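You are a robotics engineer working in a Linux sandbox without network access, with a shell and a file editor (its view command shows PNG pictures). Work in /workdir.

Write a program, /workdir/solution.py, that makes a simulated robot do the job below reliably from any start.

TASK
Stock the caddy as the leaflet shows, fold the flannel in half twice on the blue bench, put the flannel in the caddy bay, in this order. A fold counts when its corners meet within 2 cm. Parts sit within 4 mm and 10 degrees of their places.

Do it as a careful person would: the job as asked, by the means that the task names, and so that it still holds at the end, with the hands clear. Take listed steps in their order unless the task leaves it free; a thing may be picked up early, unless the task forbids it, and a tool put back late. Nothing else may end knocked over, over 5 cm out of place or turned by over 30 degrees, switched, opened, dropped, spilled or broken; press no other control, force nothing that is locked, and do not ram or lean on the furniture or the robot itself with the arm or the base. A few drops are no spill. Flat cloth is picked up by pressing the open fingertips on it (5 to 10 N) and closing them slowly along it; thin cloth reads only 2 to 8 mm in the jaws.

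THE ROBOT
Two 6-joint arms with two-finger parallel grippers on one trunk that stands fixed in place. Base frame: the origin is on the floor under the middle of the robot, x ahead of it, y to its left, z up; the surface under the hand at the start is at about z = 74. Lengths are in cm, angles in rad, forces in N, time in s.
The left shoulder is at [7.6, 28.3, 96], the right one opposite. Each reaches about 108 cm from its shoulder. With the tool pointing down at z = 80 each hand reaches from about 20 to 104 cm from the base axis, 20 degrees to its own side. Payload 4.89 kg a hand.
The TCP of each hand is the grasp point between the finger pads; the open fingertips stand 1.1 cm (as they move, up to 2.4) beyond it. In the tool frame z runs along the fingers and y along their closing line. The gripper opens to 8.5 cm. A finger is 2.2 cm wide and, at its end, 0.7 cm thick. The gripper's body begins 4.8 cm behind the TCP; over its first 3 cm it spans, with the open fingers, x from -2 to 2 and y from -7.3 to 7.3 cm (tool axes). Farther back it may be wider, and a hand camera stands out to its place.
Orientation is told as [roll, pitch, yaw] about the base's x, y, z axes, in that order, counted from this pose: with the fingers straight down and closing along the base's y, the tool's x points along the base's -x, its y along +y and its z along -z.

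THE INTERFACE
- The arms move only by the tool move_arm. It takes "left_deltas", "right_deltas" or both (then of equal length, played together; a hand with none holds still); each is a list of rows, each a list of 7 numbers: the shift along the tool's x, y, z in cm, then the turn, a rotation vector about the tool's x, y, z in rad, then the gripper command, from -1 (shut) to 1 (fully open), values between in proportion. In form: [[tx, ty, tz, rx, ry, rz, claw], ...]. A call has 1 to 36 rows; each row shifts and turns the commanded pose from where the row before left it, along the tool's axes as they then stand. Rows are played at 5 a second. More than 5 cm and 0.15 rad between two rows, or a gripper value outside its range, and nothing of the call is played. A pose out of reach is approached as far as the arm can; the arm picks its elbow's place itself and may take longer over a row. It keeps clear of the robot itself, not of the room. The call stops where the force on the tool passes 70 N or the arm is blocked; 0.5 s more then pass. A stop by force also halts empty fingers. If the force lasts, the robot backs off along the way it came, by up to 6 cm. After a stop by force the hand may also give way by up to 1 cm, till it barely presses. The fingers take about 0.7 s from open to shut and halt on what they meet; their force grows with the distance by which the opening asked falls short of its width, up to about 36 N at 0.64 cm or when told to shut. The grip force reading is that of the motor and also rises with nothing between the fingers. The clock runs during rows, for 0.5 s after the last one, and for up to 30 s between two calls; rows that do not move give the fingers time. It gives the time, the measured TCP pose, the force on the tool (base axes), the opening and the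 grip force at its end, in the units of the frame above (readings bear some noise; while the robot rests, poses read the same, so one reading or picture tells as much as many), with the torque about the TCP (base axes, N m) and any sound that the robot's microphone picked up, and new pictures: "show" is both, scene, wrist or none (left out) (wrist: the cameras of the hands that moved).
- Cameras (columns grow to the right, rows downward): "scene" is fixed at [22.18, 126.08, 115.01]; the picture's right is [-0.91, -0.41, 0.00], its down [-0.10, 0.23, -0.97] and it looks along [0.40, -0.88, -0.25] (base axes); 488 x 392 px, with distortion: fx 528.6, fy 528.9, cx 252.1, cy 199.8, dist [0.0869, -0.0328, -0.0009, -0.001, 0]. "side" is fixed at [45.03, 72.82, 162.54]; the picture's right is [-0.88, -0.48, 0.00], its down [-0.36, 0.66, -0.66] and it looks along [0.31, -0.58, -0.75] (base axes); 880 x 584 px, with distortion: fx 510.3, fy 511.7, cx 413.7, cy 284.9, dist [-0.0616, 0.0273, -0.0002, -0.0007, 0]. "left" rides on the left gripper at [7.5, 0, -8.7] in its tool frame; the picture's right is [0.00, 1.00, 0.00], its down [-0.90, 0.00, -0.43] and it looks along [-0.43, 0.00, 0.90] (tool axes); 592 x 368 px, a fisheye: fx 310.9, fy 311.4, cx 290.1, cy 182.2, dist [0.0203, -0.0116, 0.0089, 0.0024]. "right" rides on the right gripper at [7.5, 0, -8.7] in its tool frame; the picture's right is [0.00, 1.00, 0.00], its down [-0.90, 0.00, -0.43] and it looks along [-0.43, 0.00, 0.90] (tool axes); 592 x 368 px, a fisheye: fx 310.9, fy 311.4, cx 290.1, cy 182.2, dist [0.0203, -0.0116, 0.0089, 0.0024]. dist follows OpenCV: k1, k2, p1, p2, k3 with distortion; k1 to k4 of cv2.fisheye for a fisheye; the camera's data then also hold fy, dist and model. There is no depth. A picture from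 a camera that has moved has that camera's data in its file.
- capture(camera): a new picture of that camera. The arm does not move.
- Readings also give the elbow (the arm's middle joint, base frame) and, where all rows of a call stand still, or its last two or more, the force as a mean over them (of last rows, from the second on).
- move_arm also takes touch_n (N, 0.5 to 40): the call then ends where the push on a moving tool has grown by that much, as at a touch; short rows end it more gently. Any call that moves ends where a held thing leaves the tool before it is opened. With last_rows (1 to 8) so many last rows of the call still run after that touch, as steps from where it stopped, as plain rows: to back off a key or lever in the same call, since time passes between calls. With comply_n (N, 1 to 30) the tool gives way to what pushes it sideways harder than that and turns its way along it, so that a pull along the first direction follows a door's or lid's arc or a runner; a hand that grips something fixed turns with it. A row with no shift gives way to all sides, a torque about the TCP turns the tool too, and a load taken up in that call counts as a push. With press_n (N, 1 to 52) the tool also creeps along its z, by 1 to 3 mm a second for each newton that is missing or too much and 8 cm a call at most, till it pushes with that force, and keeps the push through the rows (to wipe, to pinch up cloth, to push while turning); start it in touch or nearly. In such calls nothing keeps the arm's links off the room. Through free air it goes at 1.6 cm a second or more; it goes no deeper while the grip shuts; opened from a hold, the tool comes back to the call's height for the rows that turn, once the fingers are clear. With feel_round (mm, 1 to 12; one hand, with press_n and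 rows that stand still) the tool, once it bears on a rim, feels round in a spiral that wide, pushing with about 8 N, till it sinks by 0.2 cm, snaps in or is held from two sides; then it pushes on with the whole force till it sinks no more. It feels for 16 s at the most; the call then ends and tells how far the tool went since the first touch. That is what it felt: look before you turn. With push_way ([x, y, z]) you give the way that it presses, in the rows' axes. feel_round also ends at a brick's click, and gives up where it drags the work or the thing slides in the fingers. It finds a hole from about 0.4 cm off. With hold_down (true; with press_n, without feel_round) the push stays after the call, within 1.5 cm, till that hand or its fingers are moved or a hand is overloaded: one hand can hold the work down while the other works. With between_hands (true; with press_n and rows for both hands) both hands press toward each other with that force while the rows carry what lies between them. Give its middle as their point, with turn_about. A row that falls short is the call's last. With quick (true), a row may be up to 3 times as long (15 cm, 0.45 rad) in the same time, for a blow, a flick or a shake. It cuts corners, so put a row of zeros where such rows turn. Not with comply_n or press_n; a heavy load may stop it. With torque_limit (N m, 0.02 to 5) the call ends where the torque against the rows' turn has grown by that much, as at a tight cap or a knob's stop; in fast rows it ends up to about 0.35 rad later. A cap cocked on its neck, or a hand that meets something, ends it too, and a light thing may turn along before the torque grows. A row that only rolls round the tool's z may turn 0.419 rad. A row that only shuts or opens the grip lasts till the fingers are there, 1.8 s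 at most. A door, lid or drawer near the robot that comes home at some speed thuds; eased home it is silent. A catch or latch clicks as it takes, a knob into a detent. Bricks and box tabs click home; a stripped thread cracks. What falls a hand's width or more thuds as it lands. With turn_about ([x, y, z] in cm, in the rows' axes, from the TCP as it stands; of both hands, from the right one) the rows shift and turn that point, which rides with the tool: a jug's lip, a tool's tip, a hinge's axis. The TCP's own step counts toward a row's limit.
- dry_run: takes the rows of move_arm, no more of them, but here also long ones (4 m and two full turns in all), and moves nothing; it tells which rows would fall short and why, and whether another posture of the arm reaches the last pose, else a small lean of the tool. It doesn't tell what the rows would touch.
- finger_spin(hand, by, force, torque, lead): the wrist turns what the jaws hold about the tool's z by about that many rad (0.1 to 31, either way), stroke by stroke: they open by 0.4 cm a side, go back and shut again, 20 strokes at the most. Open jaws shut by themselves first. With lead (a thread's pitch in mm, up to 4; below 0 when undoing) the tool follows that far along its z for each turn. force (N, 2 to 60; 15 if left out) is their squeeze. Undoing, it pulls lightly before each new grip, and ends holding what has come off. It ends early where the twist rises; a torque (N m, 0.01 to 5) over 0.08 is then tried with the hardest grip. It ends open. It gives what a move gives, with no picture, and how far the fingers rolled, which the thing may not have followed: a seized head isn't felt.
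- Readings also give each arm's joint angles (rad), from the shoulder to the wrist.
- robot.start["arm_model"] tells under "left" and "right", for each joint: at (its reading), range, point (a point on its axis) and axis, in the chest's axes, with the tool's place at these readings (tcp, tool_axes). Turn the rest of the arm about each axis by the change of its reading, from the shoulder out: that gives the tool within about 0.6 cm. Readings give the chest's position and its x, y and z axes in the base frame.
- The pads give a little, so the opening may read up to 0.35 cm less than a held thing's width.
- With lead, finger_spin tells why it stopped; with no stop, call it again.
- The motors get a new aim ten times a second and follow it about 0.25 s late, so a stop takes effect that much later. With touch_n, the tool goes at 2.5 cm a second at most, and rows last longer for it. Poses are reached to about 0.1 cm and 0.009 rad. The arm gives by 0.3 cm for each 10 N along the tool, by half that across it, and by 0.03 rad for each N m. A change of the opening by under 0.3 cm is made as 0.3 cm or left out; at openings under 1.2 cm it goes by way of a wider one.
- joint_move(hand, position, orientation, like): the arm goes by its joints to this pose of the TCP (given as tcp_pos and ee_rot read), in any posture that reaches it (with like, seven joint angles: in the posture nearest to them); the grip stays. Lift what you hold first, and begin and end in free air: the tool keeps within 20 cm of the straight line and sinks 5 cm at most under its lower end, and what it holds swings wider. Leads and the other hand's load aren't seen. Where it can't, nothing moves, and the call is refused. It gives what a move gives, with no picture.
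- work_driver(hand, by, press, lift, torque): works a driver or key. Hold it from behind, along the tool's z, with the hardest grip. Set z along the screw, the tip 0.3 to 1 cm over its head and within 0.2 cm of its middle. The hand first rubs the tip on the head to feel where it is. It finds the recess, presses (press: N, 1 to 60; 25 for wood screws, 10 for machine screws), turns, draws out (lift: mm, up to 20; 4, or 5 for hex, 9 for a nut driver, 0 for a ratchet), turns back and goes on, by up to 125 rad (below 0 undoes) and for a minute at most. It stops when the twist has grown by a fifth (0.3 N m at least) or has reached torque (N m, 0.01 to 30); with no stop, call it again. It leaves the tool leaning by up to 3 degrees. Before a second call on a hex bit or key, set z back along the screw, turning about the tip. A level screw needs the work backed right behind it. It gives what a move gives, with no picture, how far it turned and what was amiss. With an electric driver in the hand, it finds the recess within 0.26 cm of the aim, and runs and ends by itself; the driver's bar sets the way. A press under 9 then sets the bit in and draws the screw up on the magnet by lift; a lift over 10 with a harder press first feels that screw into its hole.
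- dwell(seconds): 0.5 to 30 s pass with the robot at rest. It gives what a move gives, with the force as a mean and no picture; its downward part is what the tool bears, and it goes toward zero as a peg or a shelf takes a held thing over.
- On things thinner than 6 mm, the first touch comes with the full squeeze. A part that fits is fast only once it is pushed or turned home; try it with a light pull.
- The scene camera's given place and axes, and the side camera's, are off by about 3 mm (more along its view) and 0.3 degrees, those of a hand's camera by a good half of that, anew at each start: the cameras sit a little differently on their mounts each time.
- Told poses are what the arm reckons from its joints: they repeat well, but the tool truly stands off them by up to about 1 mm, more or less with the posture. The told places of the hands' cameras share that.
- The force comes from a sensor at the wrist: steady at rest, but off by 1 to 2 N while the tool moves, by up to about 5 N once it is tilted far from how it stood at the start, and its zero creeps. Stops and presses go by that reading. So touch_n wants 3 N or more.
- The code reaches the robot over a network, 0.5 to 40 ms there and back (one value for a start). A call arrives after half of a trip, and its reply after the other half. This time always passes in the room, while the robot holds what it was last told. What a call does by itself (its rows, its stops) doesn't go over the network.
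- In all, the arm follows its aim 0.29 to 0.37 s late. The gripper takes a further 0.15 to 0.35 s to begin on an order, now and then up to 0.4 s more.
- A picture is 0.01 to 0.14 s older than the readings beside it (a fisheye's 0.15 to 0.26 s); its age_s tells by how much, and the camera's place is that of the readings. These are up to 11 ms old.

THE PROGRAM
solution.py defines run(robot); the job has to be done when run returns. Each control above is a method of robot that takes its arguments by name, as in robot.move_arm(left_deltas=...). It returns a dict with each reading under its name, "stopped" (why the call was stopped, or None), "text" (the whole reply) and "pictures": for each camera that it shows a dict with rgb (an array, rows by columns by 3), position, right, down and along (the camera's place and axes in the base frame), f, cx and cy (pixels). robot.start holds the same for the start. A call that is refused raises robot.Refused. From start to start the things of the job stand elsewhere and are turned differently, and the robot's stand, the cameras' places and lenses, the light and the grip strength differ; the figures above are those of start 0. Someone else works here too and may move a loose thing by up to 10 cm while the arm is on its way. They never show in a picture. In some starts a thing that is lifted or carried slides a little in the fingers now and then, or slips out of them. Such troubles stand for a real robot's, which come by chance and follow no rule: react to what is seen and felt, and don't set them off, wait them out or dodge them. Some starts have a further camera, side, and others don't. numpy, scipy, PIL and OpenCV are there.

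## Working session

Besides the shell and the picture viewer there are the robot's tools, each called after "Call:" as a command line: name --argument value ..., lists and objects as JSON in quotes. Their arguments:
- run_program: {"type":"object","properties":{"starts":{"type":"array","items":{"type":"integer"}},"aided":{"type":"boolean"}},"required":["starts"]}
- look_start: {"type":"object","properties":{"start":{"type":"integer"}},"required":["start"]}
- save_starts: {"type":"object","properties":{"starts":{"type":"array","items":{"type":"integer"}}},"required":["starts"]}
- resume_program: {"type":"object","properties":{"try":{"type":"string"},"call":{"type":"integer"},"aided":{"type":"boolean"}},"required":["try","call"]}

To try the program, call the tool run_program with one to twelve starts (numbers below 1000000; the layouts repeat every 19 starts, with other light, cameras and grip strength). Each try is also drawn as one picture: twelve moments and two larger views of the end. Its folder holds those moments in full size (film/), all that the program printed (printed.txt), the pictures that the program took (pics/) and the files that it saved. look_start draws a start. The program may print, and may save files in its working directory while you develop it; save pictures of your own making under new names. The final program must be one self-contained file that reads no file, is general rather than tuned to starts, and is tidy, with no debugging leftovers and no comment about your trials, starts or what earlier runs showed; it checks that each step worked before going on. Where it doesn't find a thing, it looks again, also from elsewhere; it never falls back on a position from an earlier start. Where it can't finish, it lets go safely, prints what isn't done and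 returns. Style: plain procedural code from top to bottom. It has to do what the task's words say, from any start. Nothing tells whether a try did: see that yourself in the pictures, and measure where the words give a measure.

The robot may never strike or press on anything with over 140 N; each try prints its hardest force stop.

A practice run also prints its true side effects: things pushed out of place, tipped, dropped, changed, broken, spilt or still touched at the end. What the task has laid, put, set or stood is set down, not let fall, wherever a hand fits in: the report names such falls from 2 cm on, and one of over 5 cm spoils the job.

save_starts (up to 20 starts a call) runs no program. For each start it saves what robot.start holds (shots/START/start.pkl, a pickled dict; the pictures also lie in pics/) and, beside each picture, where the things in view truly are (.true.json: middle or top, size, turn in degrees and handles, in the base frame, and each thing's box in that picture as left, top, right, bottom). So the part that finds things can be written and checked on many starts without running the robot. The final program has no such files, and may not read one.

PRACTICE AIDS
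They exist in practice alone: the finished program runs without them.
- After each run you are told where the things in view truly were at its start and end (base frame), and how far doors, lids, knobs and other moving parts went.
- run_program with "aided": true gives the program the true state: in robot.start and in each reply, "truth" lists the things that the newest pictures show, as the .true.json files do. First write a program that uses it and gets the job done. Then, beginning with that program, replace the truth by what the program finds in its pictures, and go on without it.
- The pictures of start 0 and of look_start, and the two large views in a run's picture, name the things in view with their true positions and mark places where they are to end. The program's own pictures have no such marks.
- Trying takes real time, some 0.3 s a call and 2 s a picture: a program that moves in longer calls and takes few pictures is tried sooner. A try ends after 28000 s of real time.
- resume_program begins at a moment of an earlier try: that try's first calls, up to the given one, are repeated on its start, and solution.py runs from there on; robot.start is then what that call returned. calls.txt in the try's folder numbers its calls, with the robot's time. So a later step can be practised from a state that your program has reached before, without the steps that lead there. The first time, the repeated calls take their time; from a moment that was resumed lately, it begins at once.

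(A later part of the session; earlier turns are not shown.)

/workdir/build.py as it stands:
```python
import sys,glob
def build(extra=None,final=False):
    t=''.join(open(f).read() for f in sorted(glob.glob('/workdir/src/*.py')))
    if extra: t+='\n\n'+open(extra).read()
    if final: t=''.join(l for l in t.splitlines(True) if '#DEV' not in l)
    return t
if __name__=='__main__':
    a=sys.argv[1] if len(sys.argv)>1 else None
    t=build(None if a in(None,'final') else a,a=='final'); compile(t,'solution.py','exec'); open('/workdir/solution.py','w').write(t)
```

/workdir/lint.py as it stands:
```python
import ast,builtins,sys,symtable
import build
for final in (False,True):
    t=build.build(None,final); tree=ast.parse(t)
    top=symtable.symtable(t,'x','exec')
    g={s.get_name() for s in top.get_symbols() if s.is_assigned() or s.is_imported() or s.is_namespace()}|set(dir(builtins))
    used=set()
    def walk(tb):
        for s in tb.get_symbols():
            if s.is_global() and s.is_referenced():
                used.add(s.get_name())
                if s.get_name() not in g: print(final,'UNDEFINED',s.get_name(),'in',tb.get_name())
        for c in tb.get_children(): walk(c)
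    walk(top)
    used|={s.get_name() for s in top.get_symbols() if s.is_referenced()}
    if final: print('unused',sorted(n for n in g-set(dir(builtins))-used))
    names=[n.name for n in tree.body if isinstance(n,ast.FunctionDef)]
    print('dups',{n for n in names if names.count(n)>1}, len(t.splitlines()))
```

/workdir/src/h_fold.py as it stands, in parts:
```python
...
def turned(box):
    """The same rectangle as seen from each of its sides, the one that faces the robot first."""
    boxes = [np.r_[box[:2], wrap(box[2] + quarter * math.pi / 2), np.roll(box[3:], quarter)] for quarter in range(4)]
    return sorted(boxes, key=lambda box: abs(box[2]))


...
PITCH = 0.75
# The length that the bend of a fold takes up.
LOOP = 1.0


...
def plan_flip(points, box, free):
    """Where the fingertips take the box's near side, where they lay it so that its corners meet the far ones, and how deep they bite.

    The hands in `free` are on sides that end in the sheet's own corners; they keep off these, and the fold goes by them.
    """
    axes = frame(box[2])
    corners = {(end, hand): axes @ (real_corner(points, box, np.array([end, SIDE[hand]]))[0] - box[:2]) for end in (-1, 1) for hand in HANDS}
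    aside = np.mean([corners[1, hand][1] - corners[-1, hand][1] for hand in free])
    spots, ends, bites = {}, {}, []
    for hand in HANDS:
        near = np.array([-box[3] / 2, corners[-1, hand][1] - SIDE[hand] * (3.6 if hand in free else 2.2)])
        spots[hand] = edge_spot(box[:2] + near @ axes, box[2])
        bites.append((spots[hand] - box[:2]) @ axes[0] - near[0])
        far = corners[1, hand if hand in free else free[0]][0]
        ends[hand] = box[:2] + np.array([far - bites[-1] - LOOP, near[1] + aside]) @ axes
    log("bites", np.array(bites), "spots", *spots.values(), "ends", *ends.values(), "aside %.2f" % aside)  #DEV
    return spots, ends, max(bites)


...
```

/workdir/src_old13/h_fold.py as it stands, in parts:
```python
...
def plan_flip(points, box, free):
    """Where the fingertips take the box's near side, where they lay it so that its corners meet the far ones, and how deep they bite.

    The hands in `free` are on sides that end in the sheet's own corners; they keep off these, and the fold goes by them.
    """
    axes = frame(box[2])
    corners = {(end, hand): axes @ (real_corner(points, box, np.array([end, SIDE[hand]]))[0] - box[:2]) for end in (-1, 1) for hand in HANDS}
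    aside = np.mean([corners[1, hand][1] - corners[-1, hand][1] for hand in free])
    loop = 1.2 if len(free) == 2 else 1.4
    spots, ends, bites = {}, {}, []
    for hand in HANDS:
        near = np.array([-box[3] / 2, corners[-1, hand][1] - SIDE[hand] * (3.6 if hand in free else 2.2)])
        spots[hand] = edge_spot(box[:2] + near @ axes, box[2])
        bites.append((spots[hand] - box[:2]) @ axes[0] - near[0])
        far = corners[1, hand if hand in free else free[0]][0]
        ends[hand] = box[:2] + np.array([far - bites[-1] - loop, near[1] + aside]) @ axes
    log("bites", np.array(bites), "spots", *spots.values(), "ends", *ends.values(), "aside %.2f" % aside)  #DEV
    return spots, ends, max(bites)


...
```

View /workdir/v/a.png

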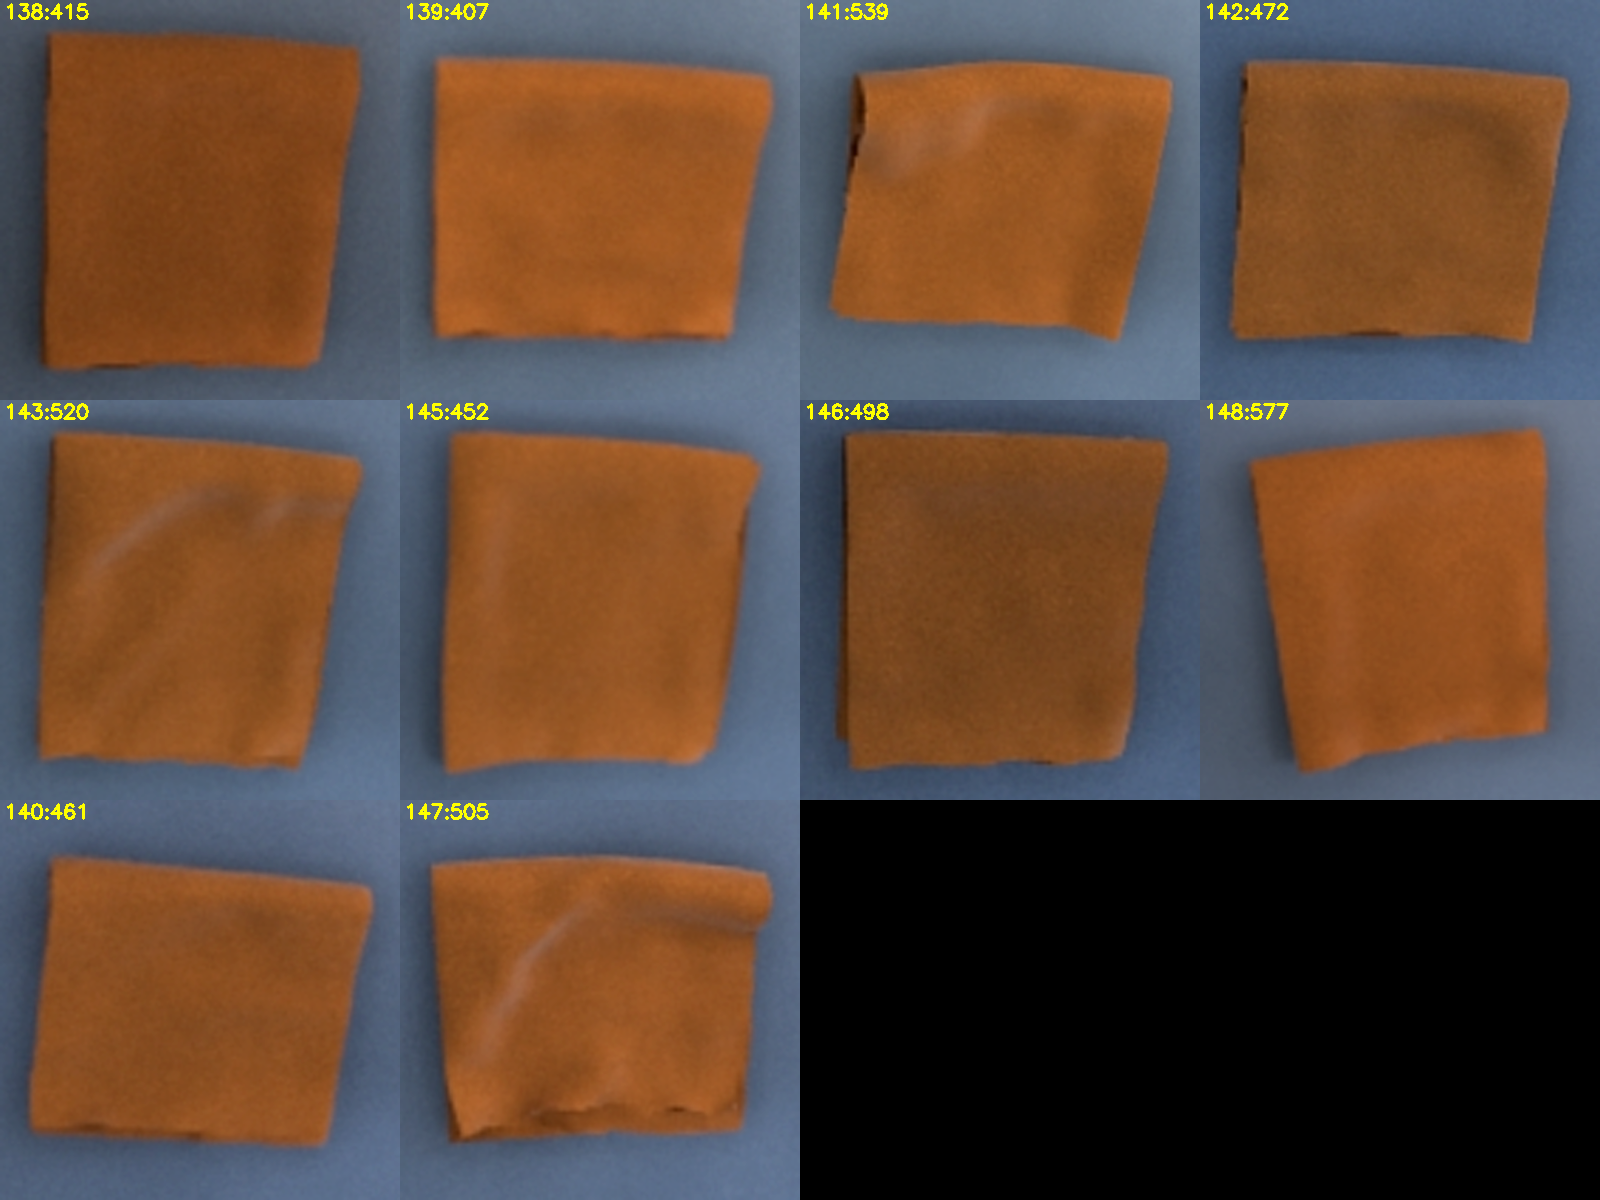

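View /workdir/v/b.png

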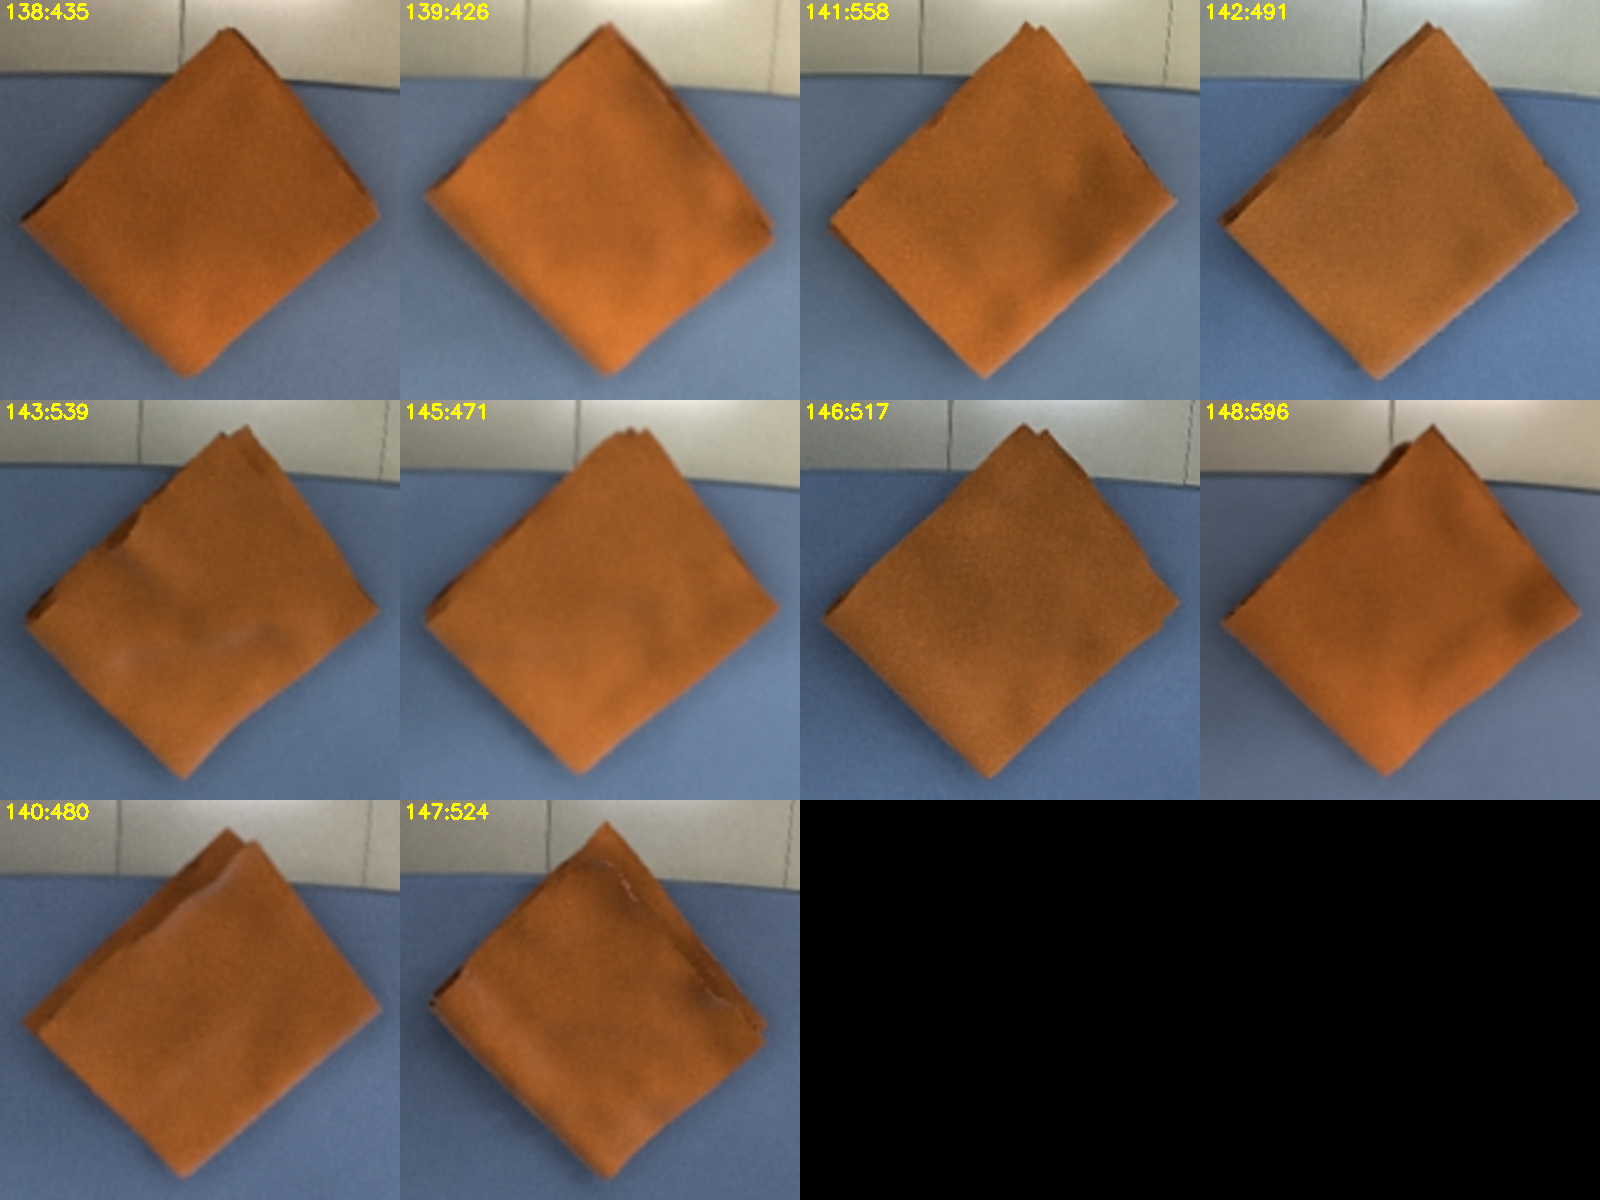

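```bash
cd /workdir && cp -r src src_old18 && python3 - <<'E'
p='src/h_fold.py'; s=open(p).read()
s=s.replace('''# The length that the bend of a fold takes up.
LOOP = 1.0
''','''# The length left for the bend of a fold; less in the second, whose upper layers creep back when the flannel is turned.
FIRST_LOOP, SECOND_LOOP = 1.0, 0.7
''')
s=s.replace('''    spots, ends, bites = {}, {}, []
''','''    loop = FIRST_LOOP if len(free) == 2 else SECOND_LOOP
    spots, ends, bites = {}, {}, []
''')
s=s.replace("far - bites[-1] - LOOP,","far - bites[-1] - loop,")
open(p,'w').write(s)
E
python3 build.py final; python3 lint.py | tail -2; grep -n "LOOP\|loop\b" solution.py; grep -n "flip(" solution.py; grep -n "free" solution.py | sed -n 1,40p; python3 -c "import solution"
```

```text
unused ['run']
dups set() 2238
1926:FIRST_LOOP, SECOND_LOOP = 1.0, 0.7
2009:    loop = FIRST_LOOP if len(free) == 2 else SECOND_LOOP
2016:        ends[hand] = box[:2] + np.array([far - bites[-1] - loop, near[1] + aside]) @ axes
2001:def plan_flip(points, box, free):
2020:def flip(points, box, free):
2026:    spots, ends, bite = plan_flip(points, box, free)
2182:        flip(points, facing(box, ways[folds]), [hand for hand in HANDS if folds == 0 or SIDE[hand] * ways[0] @ LEFT > 0])
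367:def note_things(free):
369:    taken = cv2.morphologyEx((state["top"] & ~free).astype(np.uint8), cv2.MORPH_OPEN, disc(5)) > 0
763:        free = view["bench"] | beyond | ~view["seen"] | hull_mask(view, clouds_of(part["name"], part["middle"], part["axes"]), 5)
764:        free = cv2.morphologyEx(free.astype(np.uint8), cv2.MORPH_CLOSE, disc(2)) > 0
765:        view[key] = ndimage.distance_transform_edt(free) - ndimage.distance_transform_edt(~free)
882:def free_spot():
895:    name, xy, options = held["name"], free_spot(), []
1032:    """Makes room for the flannel: shifts the block to the left as far as the way is free."""
1037:    free = np.minimum(map_value(state["room"], ahead), map_value(state["inside"], ahead)) > 4.0
1038:    shift_block(places[max(np.cumprod(free).sum() - 1, 0)] + 4.0 * free[0] * LEFT, state["block"]["yaw"])
1181:    free = bare_bench(views) | (cv2.dilate(cloth.astype(np.uint8), disc(2)) > 0)
1183:    state["free"] = free | (state.get("free", sightings == 0) & (sightings < 2))
1184:    note_things(state["free"])
1218:    """A pose that has this place in the middle of the picture's free part."""
1440:    """Peels the flannel off the bench by the held edge until it hangs free, turns it and brings it to `goal`."""
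1479:    free = shape[0][-1]
1480:    stages = [(free + 5.5, free + 5.0, 0.0), (0.55 * free + 4.0, 0.55 * free, tilt / 3), (3.0, 2.2, tilt), (0.0, 1.2, tilt)]
1483:    hang(hold, start, angle, end + stages[0][0] * way, new_angle, free + 3.0)
1484:    state["flannel"] = end + free / 2 * way
1485:    swing(hold, [(end + run * way, height, new_angle, tilt) for run, height, tilt in stages[1:]], step=0.8 + free / 22)
1654:        shift = at_height(free_spot() - np.mean([tip_of(hand)[:2] for hand in holding], 0), 0.0)
2001:def plan_flip(points, box, free):
2004:    The hands in `free` are on sides that end in the sheet's own corners; they keep off these, and the fold goes by them.
2008:    aside = np.mean([corners[1, hand][1] - corners[-1, hand][1] for hand in free])
2009:    loop = FIRST_LOOP if len(free) == 2 else SECOND_LOOP
2012:        near = np.array([-box[3] / 2, corners[-1, hand][1] - SIDE[hand] * (3.6 if hand in free else 2.2)])
2015:        far = corners[1, hand if hand in free else free[0]][0]
2020:def flip(points, box, free):
2026:    spots, ends, bite = plan_flip(points, box, free)
2083:    free = reach + np.linalg.norm(box[3:]) / 2
2088:    swing(hold, [(spots["right"] + run * free * heading(angle), height * free, angle, tilt)
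2090:    swing(hold, [(end + free * way, free + 6.0, new_angle, 0.3)], rest=4)
2091:    swing(hold, [(end + run * free * way, BAY_FLOOR + 1.5 + height * free, new_angle, tilt)
```

Call:
run_program --starts '[149,150,151,152,153,154,155,156]'

```text
start 149: the program ran to its end; ended at 930 s after 508 calls; force stops 0; side effects: none; picture: runs/058_start149/film.png
truly, at the start (base frame, cm): cream jar middle [78.9, -8.3, 76.3], turned 176.0 degrees; welt brush middle [60.3, 28.1, 75.9], turned -101.0 degrees; suede eraser middle [70.1, 34.6, 75.7], turned -122.0 degrees; white dauber middle [75.9, 28.7, 76.9], turned 124.0 degrees; red dauber middle [62.8, 18.8, 76.9], turned -24.0 degrees; flannel middle [88.7, 15.5, 76.0], its own corners [[93.8, 23.1, 77.9], [93.1, 14.1, 74.1], [93.6, 5.9, 77.0], [81.4, 21.3, 74.1]], 22% lying open; blue bench top [89.7, -9.7, 74.0], turned -90.0 degrees; caddy bay top [81.2, -43.2, 74.5], turned -90.0 degrees; dauber block middle [62.2, 7.3, 75.0], turned -90.0 degrees; shine caddy middle [77.4, -43.2, 75.5], turned -90.0 degrees; laces middle [67.2, 66.5, 74.9], turned -85.0 degrees; nail tin middle [77.2, 66.5, 74.8], turned -90.0 degrees
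truly, at the end (base frame, cm): cream jar middle [65.9, -35.5, 76.8], turned -109.0 degrees; welt brush middle [67.7, -44.4, 76.4], turned -90.0 degrees; suede eraser middle [63.9, -44.4, 76.2], turned -90.0 degrees; white dauber middle [64.1, -51.8, 77.3], turned 101.0 degrees; red dauber middle [67.8, -51.9, 77.3], turned -45.0 degrees; flannel middle [80.2, -43.2, 74.9], its own corners [[73.6, -35.2, 75.0], [73.0, -35.5, 74.6], [72.9, -35.9, 75.4], [73.2, -35.5, 75.1]], 27% lying open; blue bench top [89.7, -9.7, 74.0], turned -90.0 degrees; caddy bay top [81.2, -43.2, 74.5], turned -90.0 degrees; laces middle [67.2, 66.5, 74.9], turned -85.0 degrees; shine caddy middle [77.4, -43.2, 75.5], turned -90.0 degrees; glue middle [67.2, 76.0, 74.9], turned -85.0 degrees

start 150: the program ran to its end; ended at 1072 s after 532 calls; force stops 0; side effects: none; picture: runs/058_start150/film.png
truly, at the start (base frame, cm): cream jar middle [74.6, 52.7, 76.3], turned -26.0 degrees; welt brush middle [68.0, 43.5, 75.9], turned 108.0 degrees; suede eraser middle [63.5, 27.5, 75.7], turned 46.0 degrees; white dauber middle [70.5, 22.1, 76.9], turned 94.0 degrees; red dauber middle [76.8, 45.1, 76.9], turned 48.0 degrees; flannel middle [88.5, 28.0, 76.0], its own corners [[95.5, 37.2, 75.6], [92.8, 27.5, 74.1], [96.1, 17.4, 75.4], [80.2, 33.2, 74.1]], 26% lying open; blue bench top [89.7, 0.3, 74.0], turned -90.0 degrees; caddy bay top [81.2, -33.2, 74.5], turned -90.0 degrees; shine caddy middle [77.4, -33.2, 75.5], turned -90.0 degrees; dauber block middle [62.2, 17.3, 75.0], turned -90.0 degrees; leaflet middle [107.6, -17.6, 87.3], turned -99.0 degrees
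truly, at the end (base frame, cm): cream jar middle [66.0, -25.6, 76.8], turned 39.0 degrees; welt brush middle [67.7, -34.2, 76.4], turned 90.0 degrees; suede eraser middle [64.0, -34.5, 76.2], turned -90.0 degrees; white dauber middle [64.0, -41.8, 77.3], turned 66.0 degrees; red dauber middle [67.9, -41.9, 77.3], turned 41.0 degrees; flannel middle [81.0, -32.2, 74.9], its own corners [[73.6, -24.8, 74.7], [74.0, -24.9, 75.6], [72.8, -25.2, 75.3], [74.0, -24.6, 75.8]], 26% lying open; blue bench top [89.7, 0.3, 74.0], turned -90.0 degrees; caddy bay top [81.2, -33.2, 74.5], turned -90.0 degrees; dauber block middle [62.5, 17.2, 75.0], turned -90.0 degrees; shine caddy middle [77.4, -33.2, 75.5], turned -90.0 degrees

start 151: the program ran to its end; ended at 1203 s after 584 calls; force stops 0; side effects: none; picture: runs/058_start151/film.png
truly, at the start (base frame, cm): cream jar middle [64.0, 38.2, 76.3], turned -58.0 degrees; welt brush middle [86.0, 49.4, 75.9], turned -24.0 degrees; suede eraser middle [63.3, 30.8, 75.7], turned 31.0 degrees; white dauber middle [81.1, 13.6, 76.9], turned -17.0 degrees; red dauber middle [75.5, 34.9, 76.9], turned 109.0 degrees; flannel middle [90.0, 30.4, 75.8], its own corners [[94.4, 39.1, 77.5], [96.0, 29.0, 74.1], [97.1, 19.9, 76.8], [85.7, 33.5, 74.1]], 30% lying open; blue bench top [89.7, 0.3, 74.0], turned -90.0 degrees; caddy bay top [81.2, -33.2, 74.5], turned -90.0 degrees; laces middle [67.2, 76.5, 74.9], turned -85.0 degrees; dauber block middle [62.2, 17.3, 75.0], turned -90.0 degrees; nail tin middle [77.2, 76.5, 74.8], turned -90.0 degrees
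truly, at the end (base frame, cm): cream jar middle [65.9, -25.5, 76.8], turned 17.0 degrees; welt brush middle [67.8, -34.4, 76.4], turned -90.0 degrees; suede eraser middle [63.9, -34.5, 76.2], turned -90.0 degrees; white dauber middle [64.0, -41.9, 77.3], turned -30.0 degrees; red dauber middle [67.8, -41.9, 77.3], turned 94.0 degrees; flannel middle [81.1, -32.1, 74.9], its own corners [[73.4, -24.9, 74.8], [73.9, -24.7, 74.7], [73.7, -25.0, 75.2], [73.0, -25.7, 74.8]], 26% lying open; blue bench top [89.7, 0.3, 74.0], turned -90.0 degrees; caddy bay top [81.2, -33.2, 74.5], turned -90.0 degrees; dauber block middle [62.3, 17.1, 75.0], turned -90.0 degrees; shine caddy middle [77.4, -33.2, 75.5], turned -90.0 degrees

start 152: the program ran to its end; ended at 932 s after 491 calls; force stops 0; side effects: none; picture: runs/058_start152/film.png
truly, at the start (base frame, cm): cream jar middle [77.6, 42.9, 76.3], turned -107.0 degrees; welt brush middle [89.7, 31.7, 75.9], turned -58.0 degrees; suede eraser middle [73.2, 13.4, 75.7], turned 69.0 degrees; white dauber middle [62.6, 19.9, 76.9], turned -127.0 degrees; red dauber middle [77.7, 27.4, 76.9], turned 180.0 degrees; flannel middle [91.1, 15.1, 75.8], its own corners [[97.4, 22.6, 74.4], [95.0, 13.3, 74.1], [95.9, 4.3, 76.1], [80.1, 21.1, 74.1]], 28% lying open; blue bench top [94.7, -9.7, 74.0], turned -90.0 degrees; caddy bay top [86.2, -43.2, 74.5], turned -90.0 degrees; dauber block middle [67.2, 7.3, 75.0], turned -90.0 degrees; laces middle [72.2, 66.5, 74.9], turned -85.0 degrees; nail tin middle [82.2, 66.5, 74.8], turned -90.0 degrees
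truly, at the end (base frame, cm): cream jar middle [70.9, -35.3, 76.8], turned 40.0 degrees; welt brush middle [72.7, -44.2, 76.4], turned -90.0 degrees; suede eraser middle [68.9, -44.2, 76.2], turned 90.0 degrees; white dauber middle [69.0, -51.8, 77.3], turned -142.0 degrees; red dauber middle [72.9, -51.7, 77.3], turned 150.0 degrees; flannel middle [85.7, -42.7, 74.9], its own corners [[78.9, -35.1, 75.1], [78.3, -35.1, 74.6], [78.0, -35.8, 75.9], [78.9, -34.6, 75.2]], 27% lying open; blue bench top [94.7, -9.7, 74.0], turned -90.0 degrees; caddy bay top [86.2, -43.2, 74.5], turned -90.0 degrees; laces middle [72.2, 66.5, 74.9], turned -85.0 degrees

start 153: the program ran to its end; ended at 859 s after 457 calls; force stops 0; side effects: none; picture: runs/058_start153/film.png
truly, at the start (base frame, cm): cream jar middle [62.1, 40.6, 76.3], turned -107.0 degrees; welt brush middle [63.0, 31.6, 75.9], turned -71.0 degrees; suede eraser middle [87.3, 38.1, 75.7], turned -105.0 degrees; white dauber middle [64.5, 19.8, 76.9], turned 90.0 degrees; red dauber middle [76.9, 3.0, 76.9], turned 136.0 degrees; flannel middle [87.3, 19.4, 76.3], its own corners [[94.9, 27.5, 76.5], [90.5, 17.7, 74.1], [92.4, 9.9, 77.1], [80.1, 23.9, 74.1]], 26% lying open; blue bench top [89.7, -4.7, 74.0], turned -90.0 degrees; caddy bay top [81.2, -38.2, 74.5], turned -90.0 degrees; dauber block middle [62.2, 12.3, 75.0], turned -90.0 degrees; shine caddy middle [77.4, -38.2, 75.5], turned -90.0 degrees; laces middle [67.2, 71.5, 74.9], turned -85.0 degrees
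truly, at the end (base frame, cm): cream jar middle [66.1, -30.6, 76.8], turned 30.0 degrees; welt brush middle [67.9, -39.2, 76.4], turned -90.0 degrees; suede eraser middle [63.9, -39.4, 76.2], turned -90.0 degrees; white dauber middle [63.9, -46.8, 77.3], turned 63.0 degrees; red dauber middle [67.9, -46.9, 77.3], turned 134.0 degrees; flannel middle [80.7, -38.3, 75.4], its own corners [[74.0, -29.9, 74.9], [73.5, -30.8, 74.8], [73.7, -30.7, 74.6], [74.4, -31.1, 74.8]], 24% lying open; blue bench top [89.7, -4.7, 74.0], turned -90.0 degrees; caddy bay top [81.2, -38.2, 74.5], turned -90.0 degrees; laces middle [67.2, 71.5, 74.9], turned -85.0 degrees; shine caddy middle [77.4, -38.2, 75.5], turned -90.0 degrees

start 154: the program ran to its end; ended at 873 s after 442 calls; force stops 0; side effects: none; picture: runs/058_start154/film.png
truly, at the start (base frame, cm): cream jar middle [74.0, 41.1, 76.3], turned -98.0 degrees; welt brush middle [63.6, 42.3, 75.9], turned 80.0 degrees; suede eraser middle [84.0, 29.5, 75.7], turned 106.0 degrees; white dauber middle [64.5, 23.6, 76.9], turned -138.0 degrees; red dauber middle [72.5, 29.5, 76.9], turned 75.0 degrees; flannel middle [85.1, 15.5, 75.8], its own corners [[93.5, 23.2, 75.6], [88.7, 13.6, 74.1], [84.8, 4.0, 79.2], [77.6, 22.0, 74.1]], 28% lying open; blue bench top [89.7, -9.7, 74.0], turned -90.0 degrees; caddy bay top [81.2, -43.2, 74.5], turned -90.0 degrees; laces middle [67.2, 66.5, 74.9], turned -85.0 degrees; dauber block middle [62.2, 7.3, 75.0], turned -90.0 degrees; nail tin middle [77.2, 66.5, 74.8], turned -90.0 degrees; glue middle [67.2, 76.0, 74.9], turned -85.0 degrees; spool middle [87.7, 66.5, 75.1], turned -90.0 degrees; dubbin tin middle [77.2, 76.0, 74.8], turned -90.0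 degrees
truly, at the end (base frame, cm): cream jar middle [66.0, -35.6, 76.8], turned -26.0 degrees; welt brush middle [67.8, -44.3, 76.4], turned 90.0 degrees; suede eraser middle [64.0, -44.5, 76.2], turned 90.0 degrees; white dauber middle [64.1, -51.9, 77.3], turned -153.0 degrees; red dauber middle [67.9, -51.8, 77.3], turned 46.0 degrees; flannel middle [81.4, -41.9, 75.1], its own corners [[73.1, -34.9, 74.9], [74.1, -34.8, 75.8], [73.5, -35.1, 74.6], [73.5, -35.4, 74.8]], 25% lying open; blue bench top [89.7, -9.7, 74.0], turned -90.0 degrees; caddy bay top [81.2, -43.2, 74.5], turned -90.0 degrees; laces middle [67.2, 66.5, 74.9], turned -85.0 degrees; shine caddy middle [77.4, -43.2, 75.5], turned -90.0 degrees; glue middle [67.2, 76.0, 74.9], turned -85.0 degrees
truly, parts that move: spares box inner wall turns from 90 (shut) to 0 (open) degrees: -0 at the start, -0 to -0 on the way, -0 at the end

start 155: the program ran to its end; ended at 934 s after 462 calls; force stops 0; side effects: none; picture: runs/058_start155/film.png
truly, at the start (base frame, cm): cream jar middle [83.5, 7.5, 76.3], turned 99.0 degrees; welt brush middle [75.2, 29.7, 75.9], turned -81.0 degrees; suede eraser middle [92.1, 49.5, 75.7], turned -81.0 degrees; white dauber middle [68.5, 35.9, 76.9], turned -30.0 degrees; red dauber middle [73.5, 3.4, 76.9], turned 169.0 degrees; flannel middle [94.5, 20.1, 76.0], its own corners [[104.7, 25.0, 75.9], [98.3, 17.6, 74.1], [93.8, 11.4, 78.2], [89.0, 27.5, 74.1]], 26% lying open; blue bench top [94.7, -4.7, 74.0], turned -90.0 degrees; caddy bay top [86.2, -38.2, 74.5], turned -90.0 degrees; dauber block middle [67.2, 12.3, 75.0], turned -90.0 degrees
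truly, at the end (base frame, cm): cream jar middle [70.9, -30.3, 76.8], turned 158.0 degrees; welt brush middle [72.6, -39.2, 76.4], turned -91.0 degrees; suede eraser middle [69.0, -39.3, 76.2], turned -90.0 degrees; white dauber middle [69.0, -46.9, 77.3], turned -46.0 degrees; red dauber middle [72.8, -46.9, 77.3], turned 137.0 degrees; flannel middle [85.9, -38.0, 74.9], its own corners [[78.5, -30.4, 75.5], [78.8, -30.4, 74.8], [78.5, -30.2, 74.6], [79.3, -30.1, 75.4]], 26% lying open; blue bench top [94.7, -4.7, 74.0], turned -90.0 degrees; caddy bay top [86.2, -38.2, 74.5], turned -90.0 degrees; laces middle [72.2, 71.5, 74.9], turned -85.0 degrees
truly, parts that move: spares box inner wall turns from 90 (shut) to 0 (open) degrees: -0 at the start, -0 to -0 on the way, -0 at the end

start 156: the program ran to its end; ended at 1979 s after 891 calls; force stops 1, the hardest at 70 N; side effects: none; picture: runs/058_start156/film.png
truly, at the start (base frame, cm): cream jar middle [60.6, 37.2, 76.3], turned -109.0 degrees; welt brush middle [63.4, 51.7, 75.9], turned 100.0 degrees; suede eraser middle [59.9, 30.1, 75.7], turned -11.0 degrees; white dauber middle [54.0, 32.8, 76.9], turned 168.0 degrees; red dauber middle [69.7, 10.2, 76.9], turned -156.0 degrees; flannel middle [80.0, 24.9, 75.9], its own corners [[85.8, 33.2, 74.2], [84.4, 22.4, 74.1], [79.9, 13.1, 77.9], [73.2, 30.7, 74.1]], 31% lying open; blue bench top [84.7, 0.3, 74.0], turned -90.0 degrees; caddy bay top [76.2, -33.2, 74.5], turned -90.0 degrees; dauber block middle [57.2, 17.3, 75.0], turned -90.0 degrees; shine caddy middle [72.4, -33.2, 75.5], turned -90.0 degrees
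truly, at the end (base frame, cm): cream jar middle [60.9, -25.4, 76.8], turned -49.0 degrees; welt brush middle [62.8, -34.4, 76.4], turned 90.0 degrees; suede eraser middle [58.9, -34.2, 76.2], turned -90.0 degrees; white dauber middle [58.9, -41.8, 77.3], turned 153.0 degrees; red dauber middle [62.8, -41.8, 77.3], turned -170.0 degrees; flannel middle [76.1, -32.4, 75.0], its own corners [[67.9, -25.1, 74.6], [68.2, -27.3, 76.0], [68.7, -25.4, 76.0], [68.0, -25.9, 74.8]], 26% lying open; blue bench top [84.7, 0.3, 74.0], turned -90.0 degrees; caddy bay top [76.2, -33.2, 74.5], turned -90.0 degrees; dauber block middle [57.0, 17.4, 75.0], turned -90.0 degrees; shine caddy middle [72.4, -33.2, 75.5], turned -90.0 degrees
```

```bash
cd /workdir && python3 - <<'E'
import numpy as np
C={149:[[73.6,-35.2,75.0],[73.0,-35.5,74.6],[72.9,-35.9,75.4],[73.2,-35.5,75.1]],
150:[[73.6,-24.8,74.7],[74.0,-24.9,75.6],[72.8,-25.2,75.3],[74.0,-24.6,75.8]],
151:[[73.4,-24.9,74.8],[73.9,-24.7,74.7],[73.7,-25.0,75.2],[73.0,-25.7,74.8]],
152:[[78.9,-35.1,75.1],[78.3,-35.1,74.6],[78.0,-35.8,75.9],[78.9,-34.6,75.2]],
153:[[74.0,-29.9,74.9],[73.5,-30.8,74.8],[73.7,-30.7,74.6],[74.4,-31.1,74.8]],
154:[[73.1,-34.9,74.9],[74.1,-34.8,75.8],[73.5,-35.1,74.6],[73.5,-35.4,74.8]],
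155:[[78.5,-30.4,75.5],[78.8,-30.4,74.8],[78.5,-30.2,74.6],[79.3,-30.1,75.4]],
156:[[67.9,-25.1,74.6],[68.2,-27.3,76.0],[68.7,-25.4,76.0],[68.0,-25.9,74.8]]}
B={149:(81.2,-43.2),150:(81.2,-33.2),151:(81.2,-33.2),152:(86.2,-43.2),153:(81.2,-38.2),154:(81.2,-43.2),155:(86.2,-38.2),156:(76.2,-33.2)}
P={149:[(65.9,-35.5),(67.7,-44.4),(63.9,-44.4),(64.1,-51.8),(67.8,-51.9)],
150:[(66.0,-25.6),(67.7,-34.2),(64.0,-34.5),(64.0,-41.8),(67.9,-41.9)],
151:[(65.9,-25.5),(67.8,-34.4),(63.9,-34.5),(64.0,-41.9),(67.8,-41.9)],
152:[(70.9,-35.3),(72.7,-44.2),(68.9,-44.2),(69.0,-51.8),(72.9,-51.7)],
153:[(66.1,-30.6),(67.9,-39.2),(63.9,-39.4),(63.9,-46.8),(67.9,-46.9)],
154:[(66.0,-35.6),(67.8,-44.3),(64.0,-44.5),(64.1,-51.9),(67.9,-51.8)],
155:[(70.9,-30.3),(72.6,-39.2),(69.0,-39.3),(69.0,-46.9),(72.8,-46.9)],
156:[(60.9,-25.4),(62.8,-34.4),(58.9,-34.2),(58.9,-41.8),(62.8,-41.8)]}
R=np.array([(-15.2,7.8),(-13.4,-1.1),(-17.2,-1.1),(-17.2,-8.6),(-13.3,-8.6)])
for k,c in C.items():
    c=np.array(c); D=np.linalg.norm(c[:,None]-c,axis=-1); D2=np.linalg.norm(c[:,None,:2]-c[:,:2],axis=-1)
    print(k,'3D %.2f 2D %.2f'%(D.max(),D2.max()),'parts max off %.2f'%np.linalg.norm(np.array(P[k])-B[k]-R,axis=1).max())
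E
for s in 149 150 151 152 153 154 155 156; do echo "== $s"; cat runs/058_start$s/printed.txt | tail -12; done; echo; for s in 147 148; do echo "== $s"; cat runs/057_start$s/printed.txt | tail; done; cmp solution.py runs/058_start156/solution.py && echo same; grep -n -i "stop" runs/058_start156/calls.txt | head
```

```text
149 3D 1.07 2D 0.99 parts max off 0.14
150 3D 1.43 2D 1.34 parts max off 0.20
151 3D 1.35 2D 1.35 parts max off 0.22
152 3D 1.66 2D 1.50 parts max off 0.14
153 3D 1.27 2D 1.26 parts max off 0.22
154 3D 1.37 2D 1.00 parts max off 0.20
155 3D 1.14 2D 0.85 parts max off 0.22
156 3D 2.62 2D 2.22 parts max off 0.14
== 149
== 150
== 151
== 152
== 153
== 154
== 155
== 156

== 147
== 148
same
```

View /workdir/runs/058_start156/film.png

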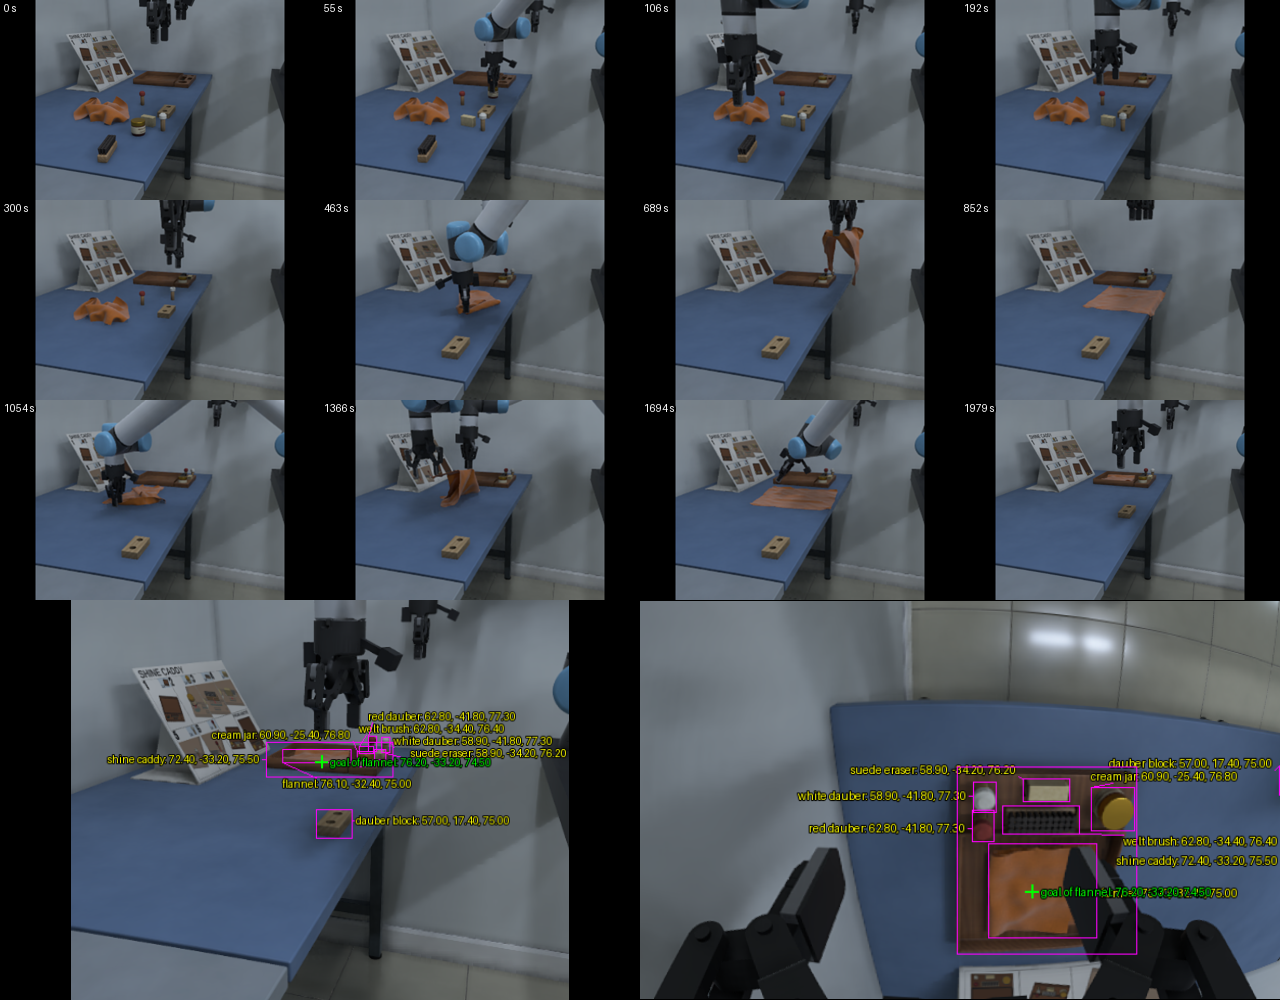

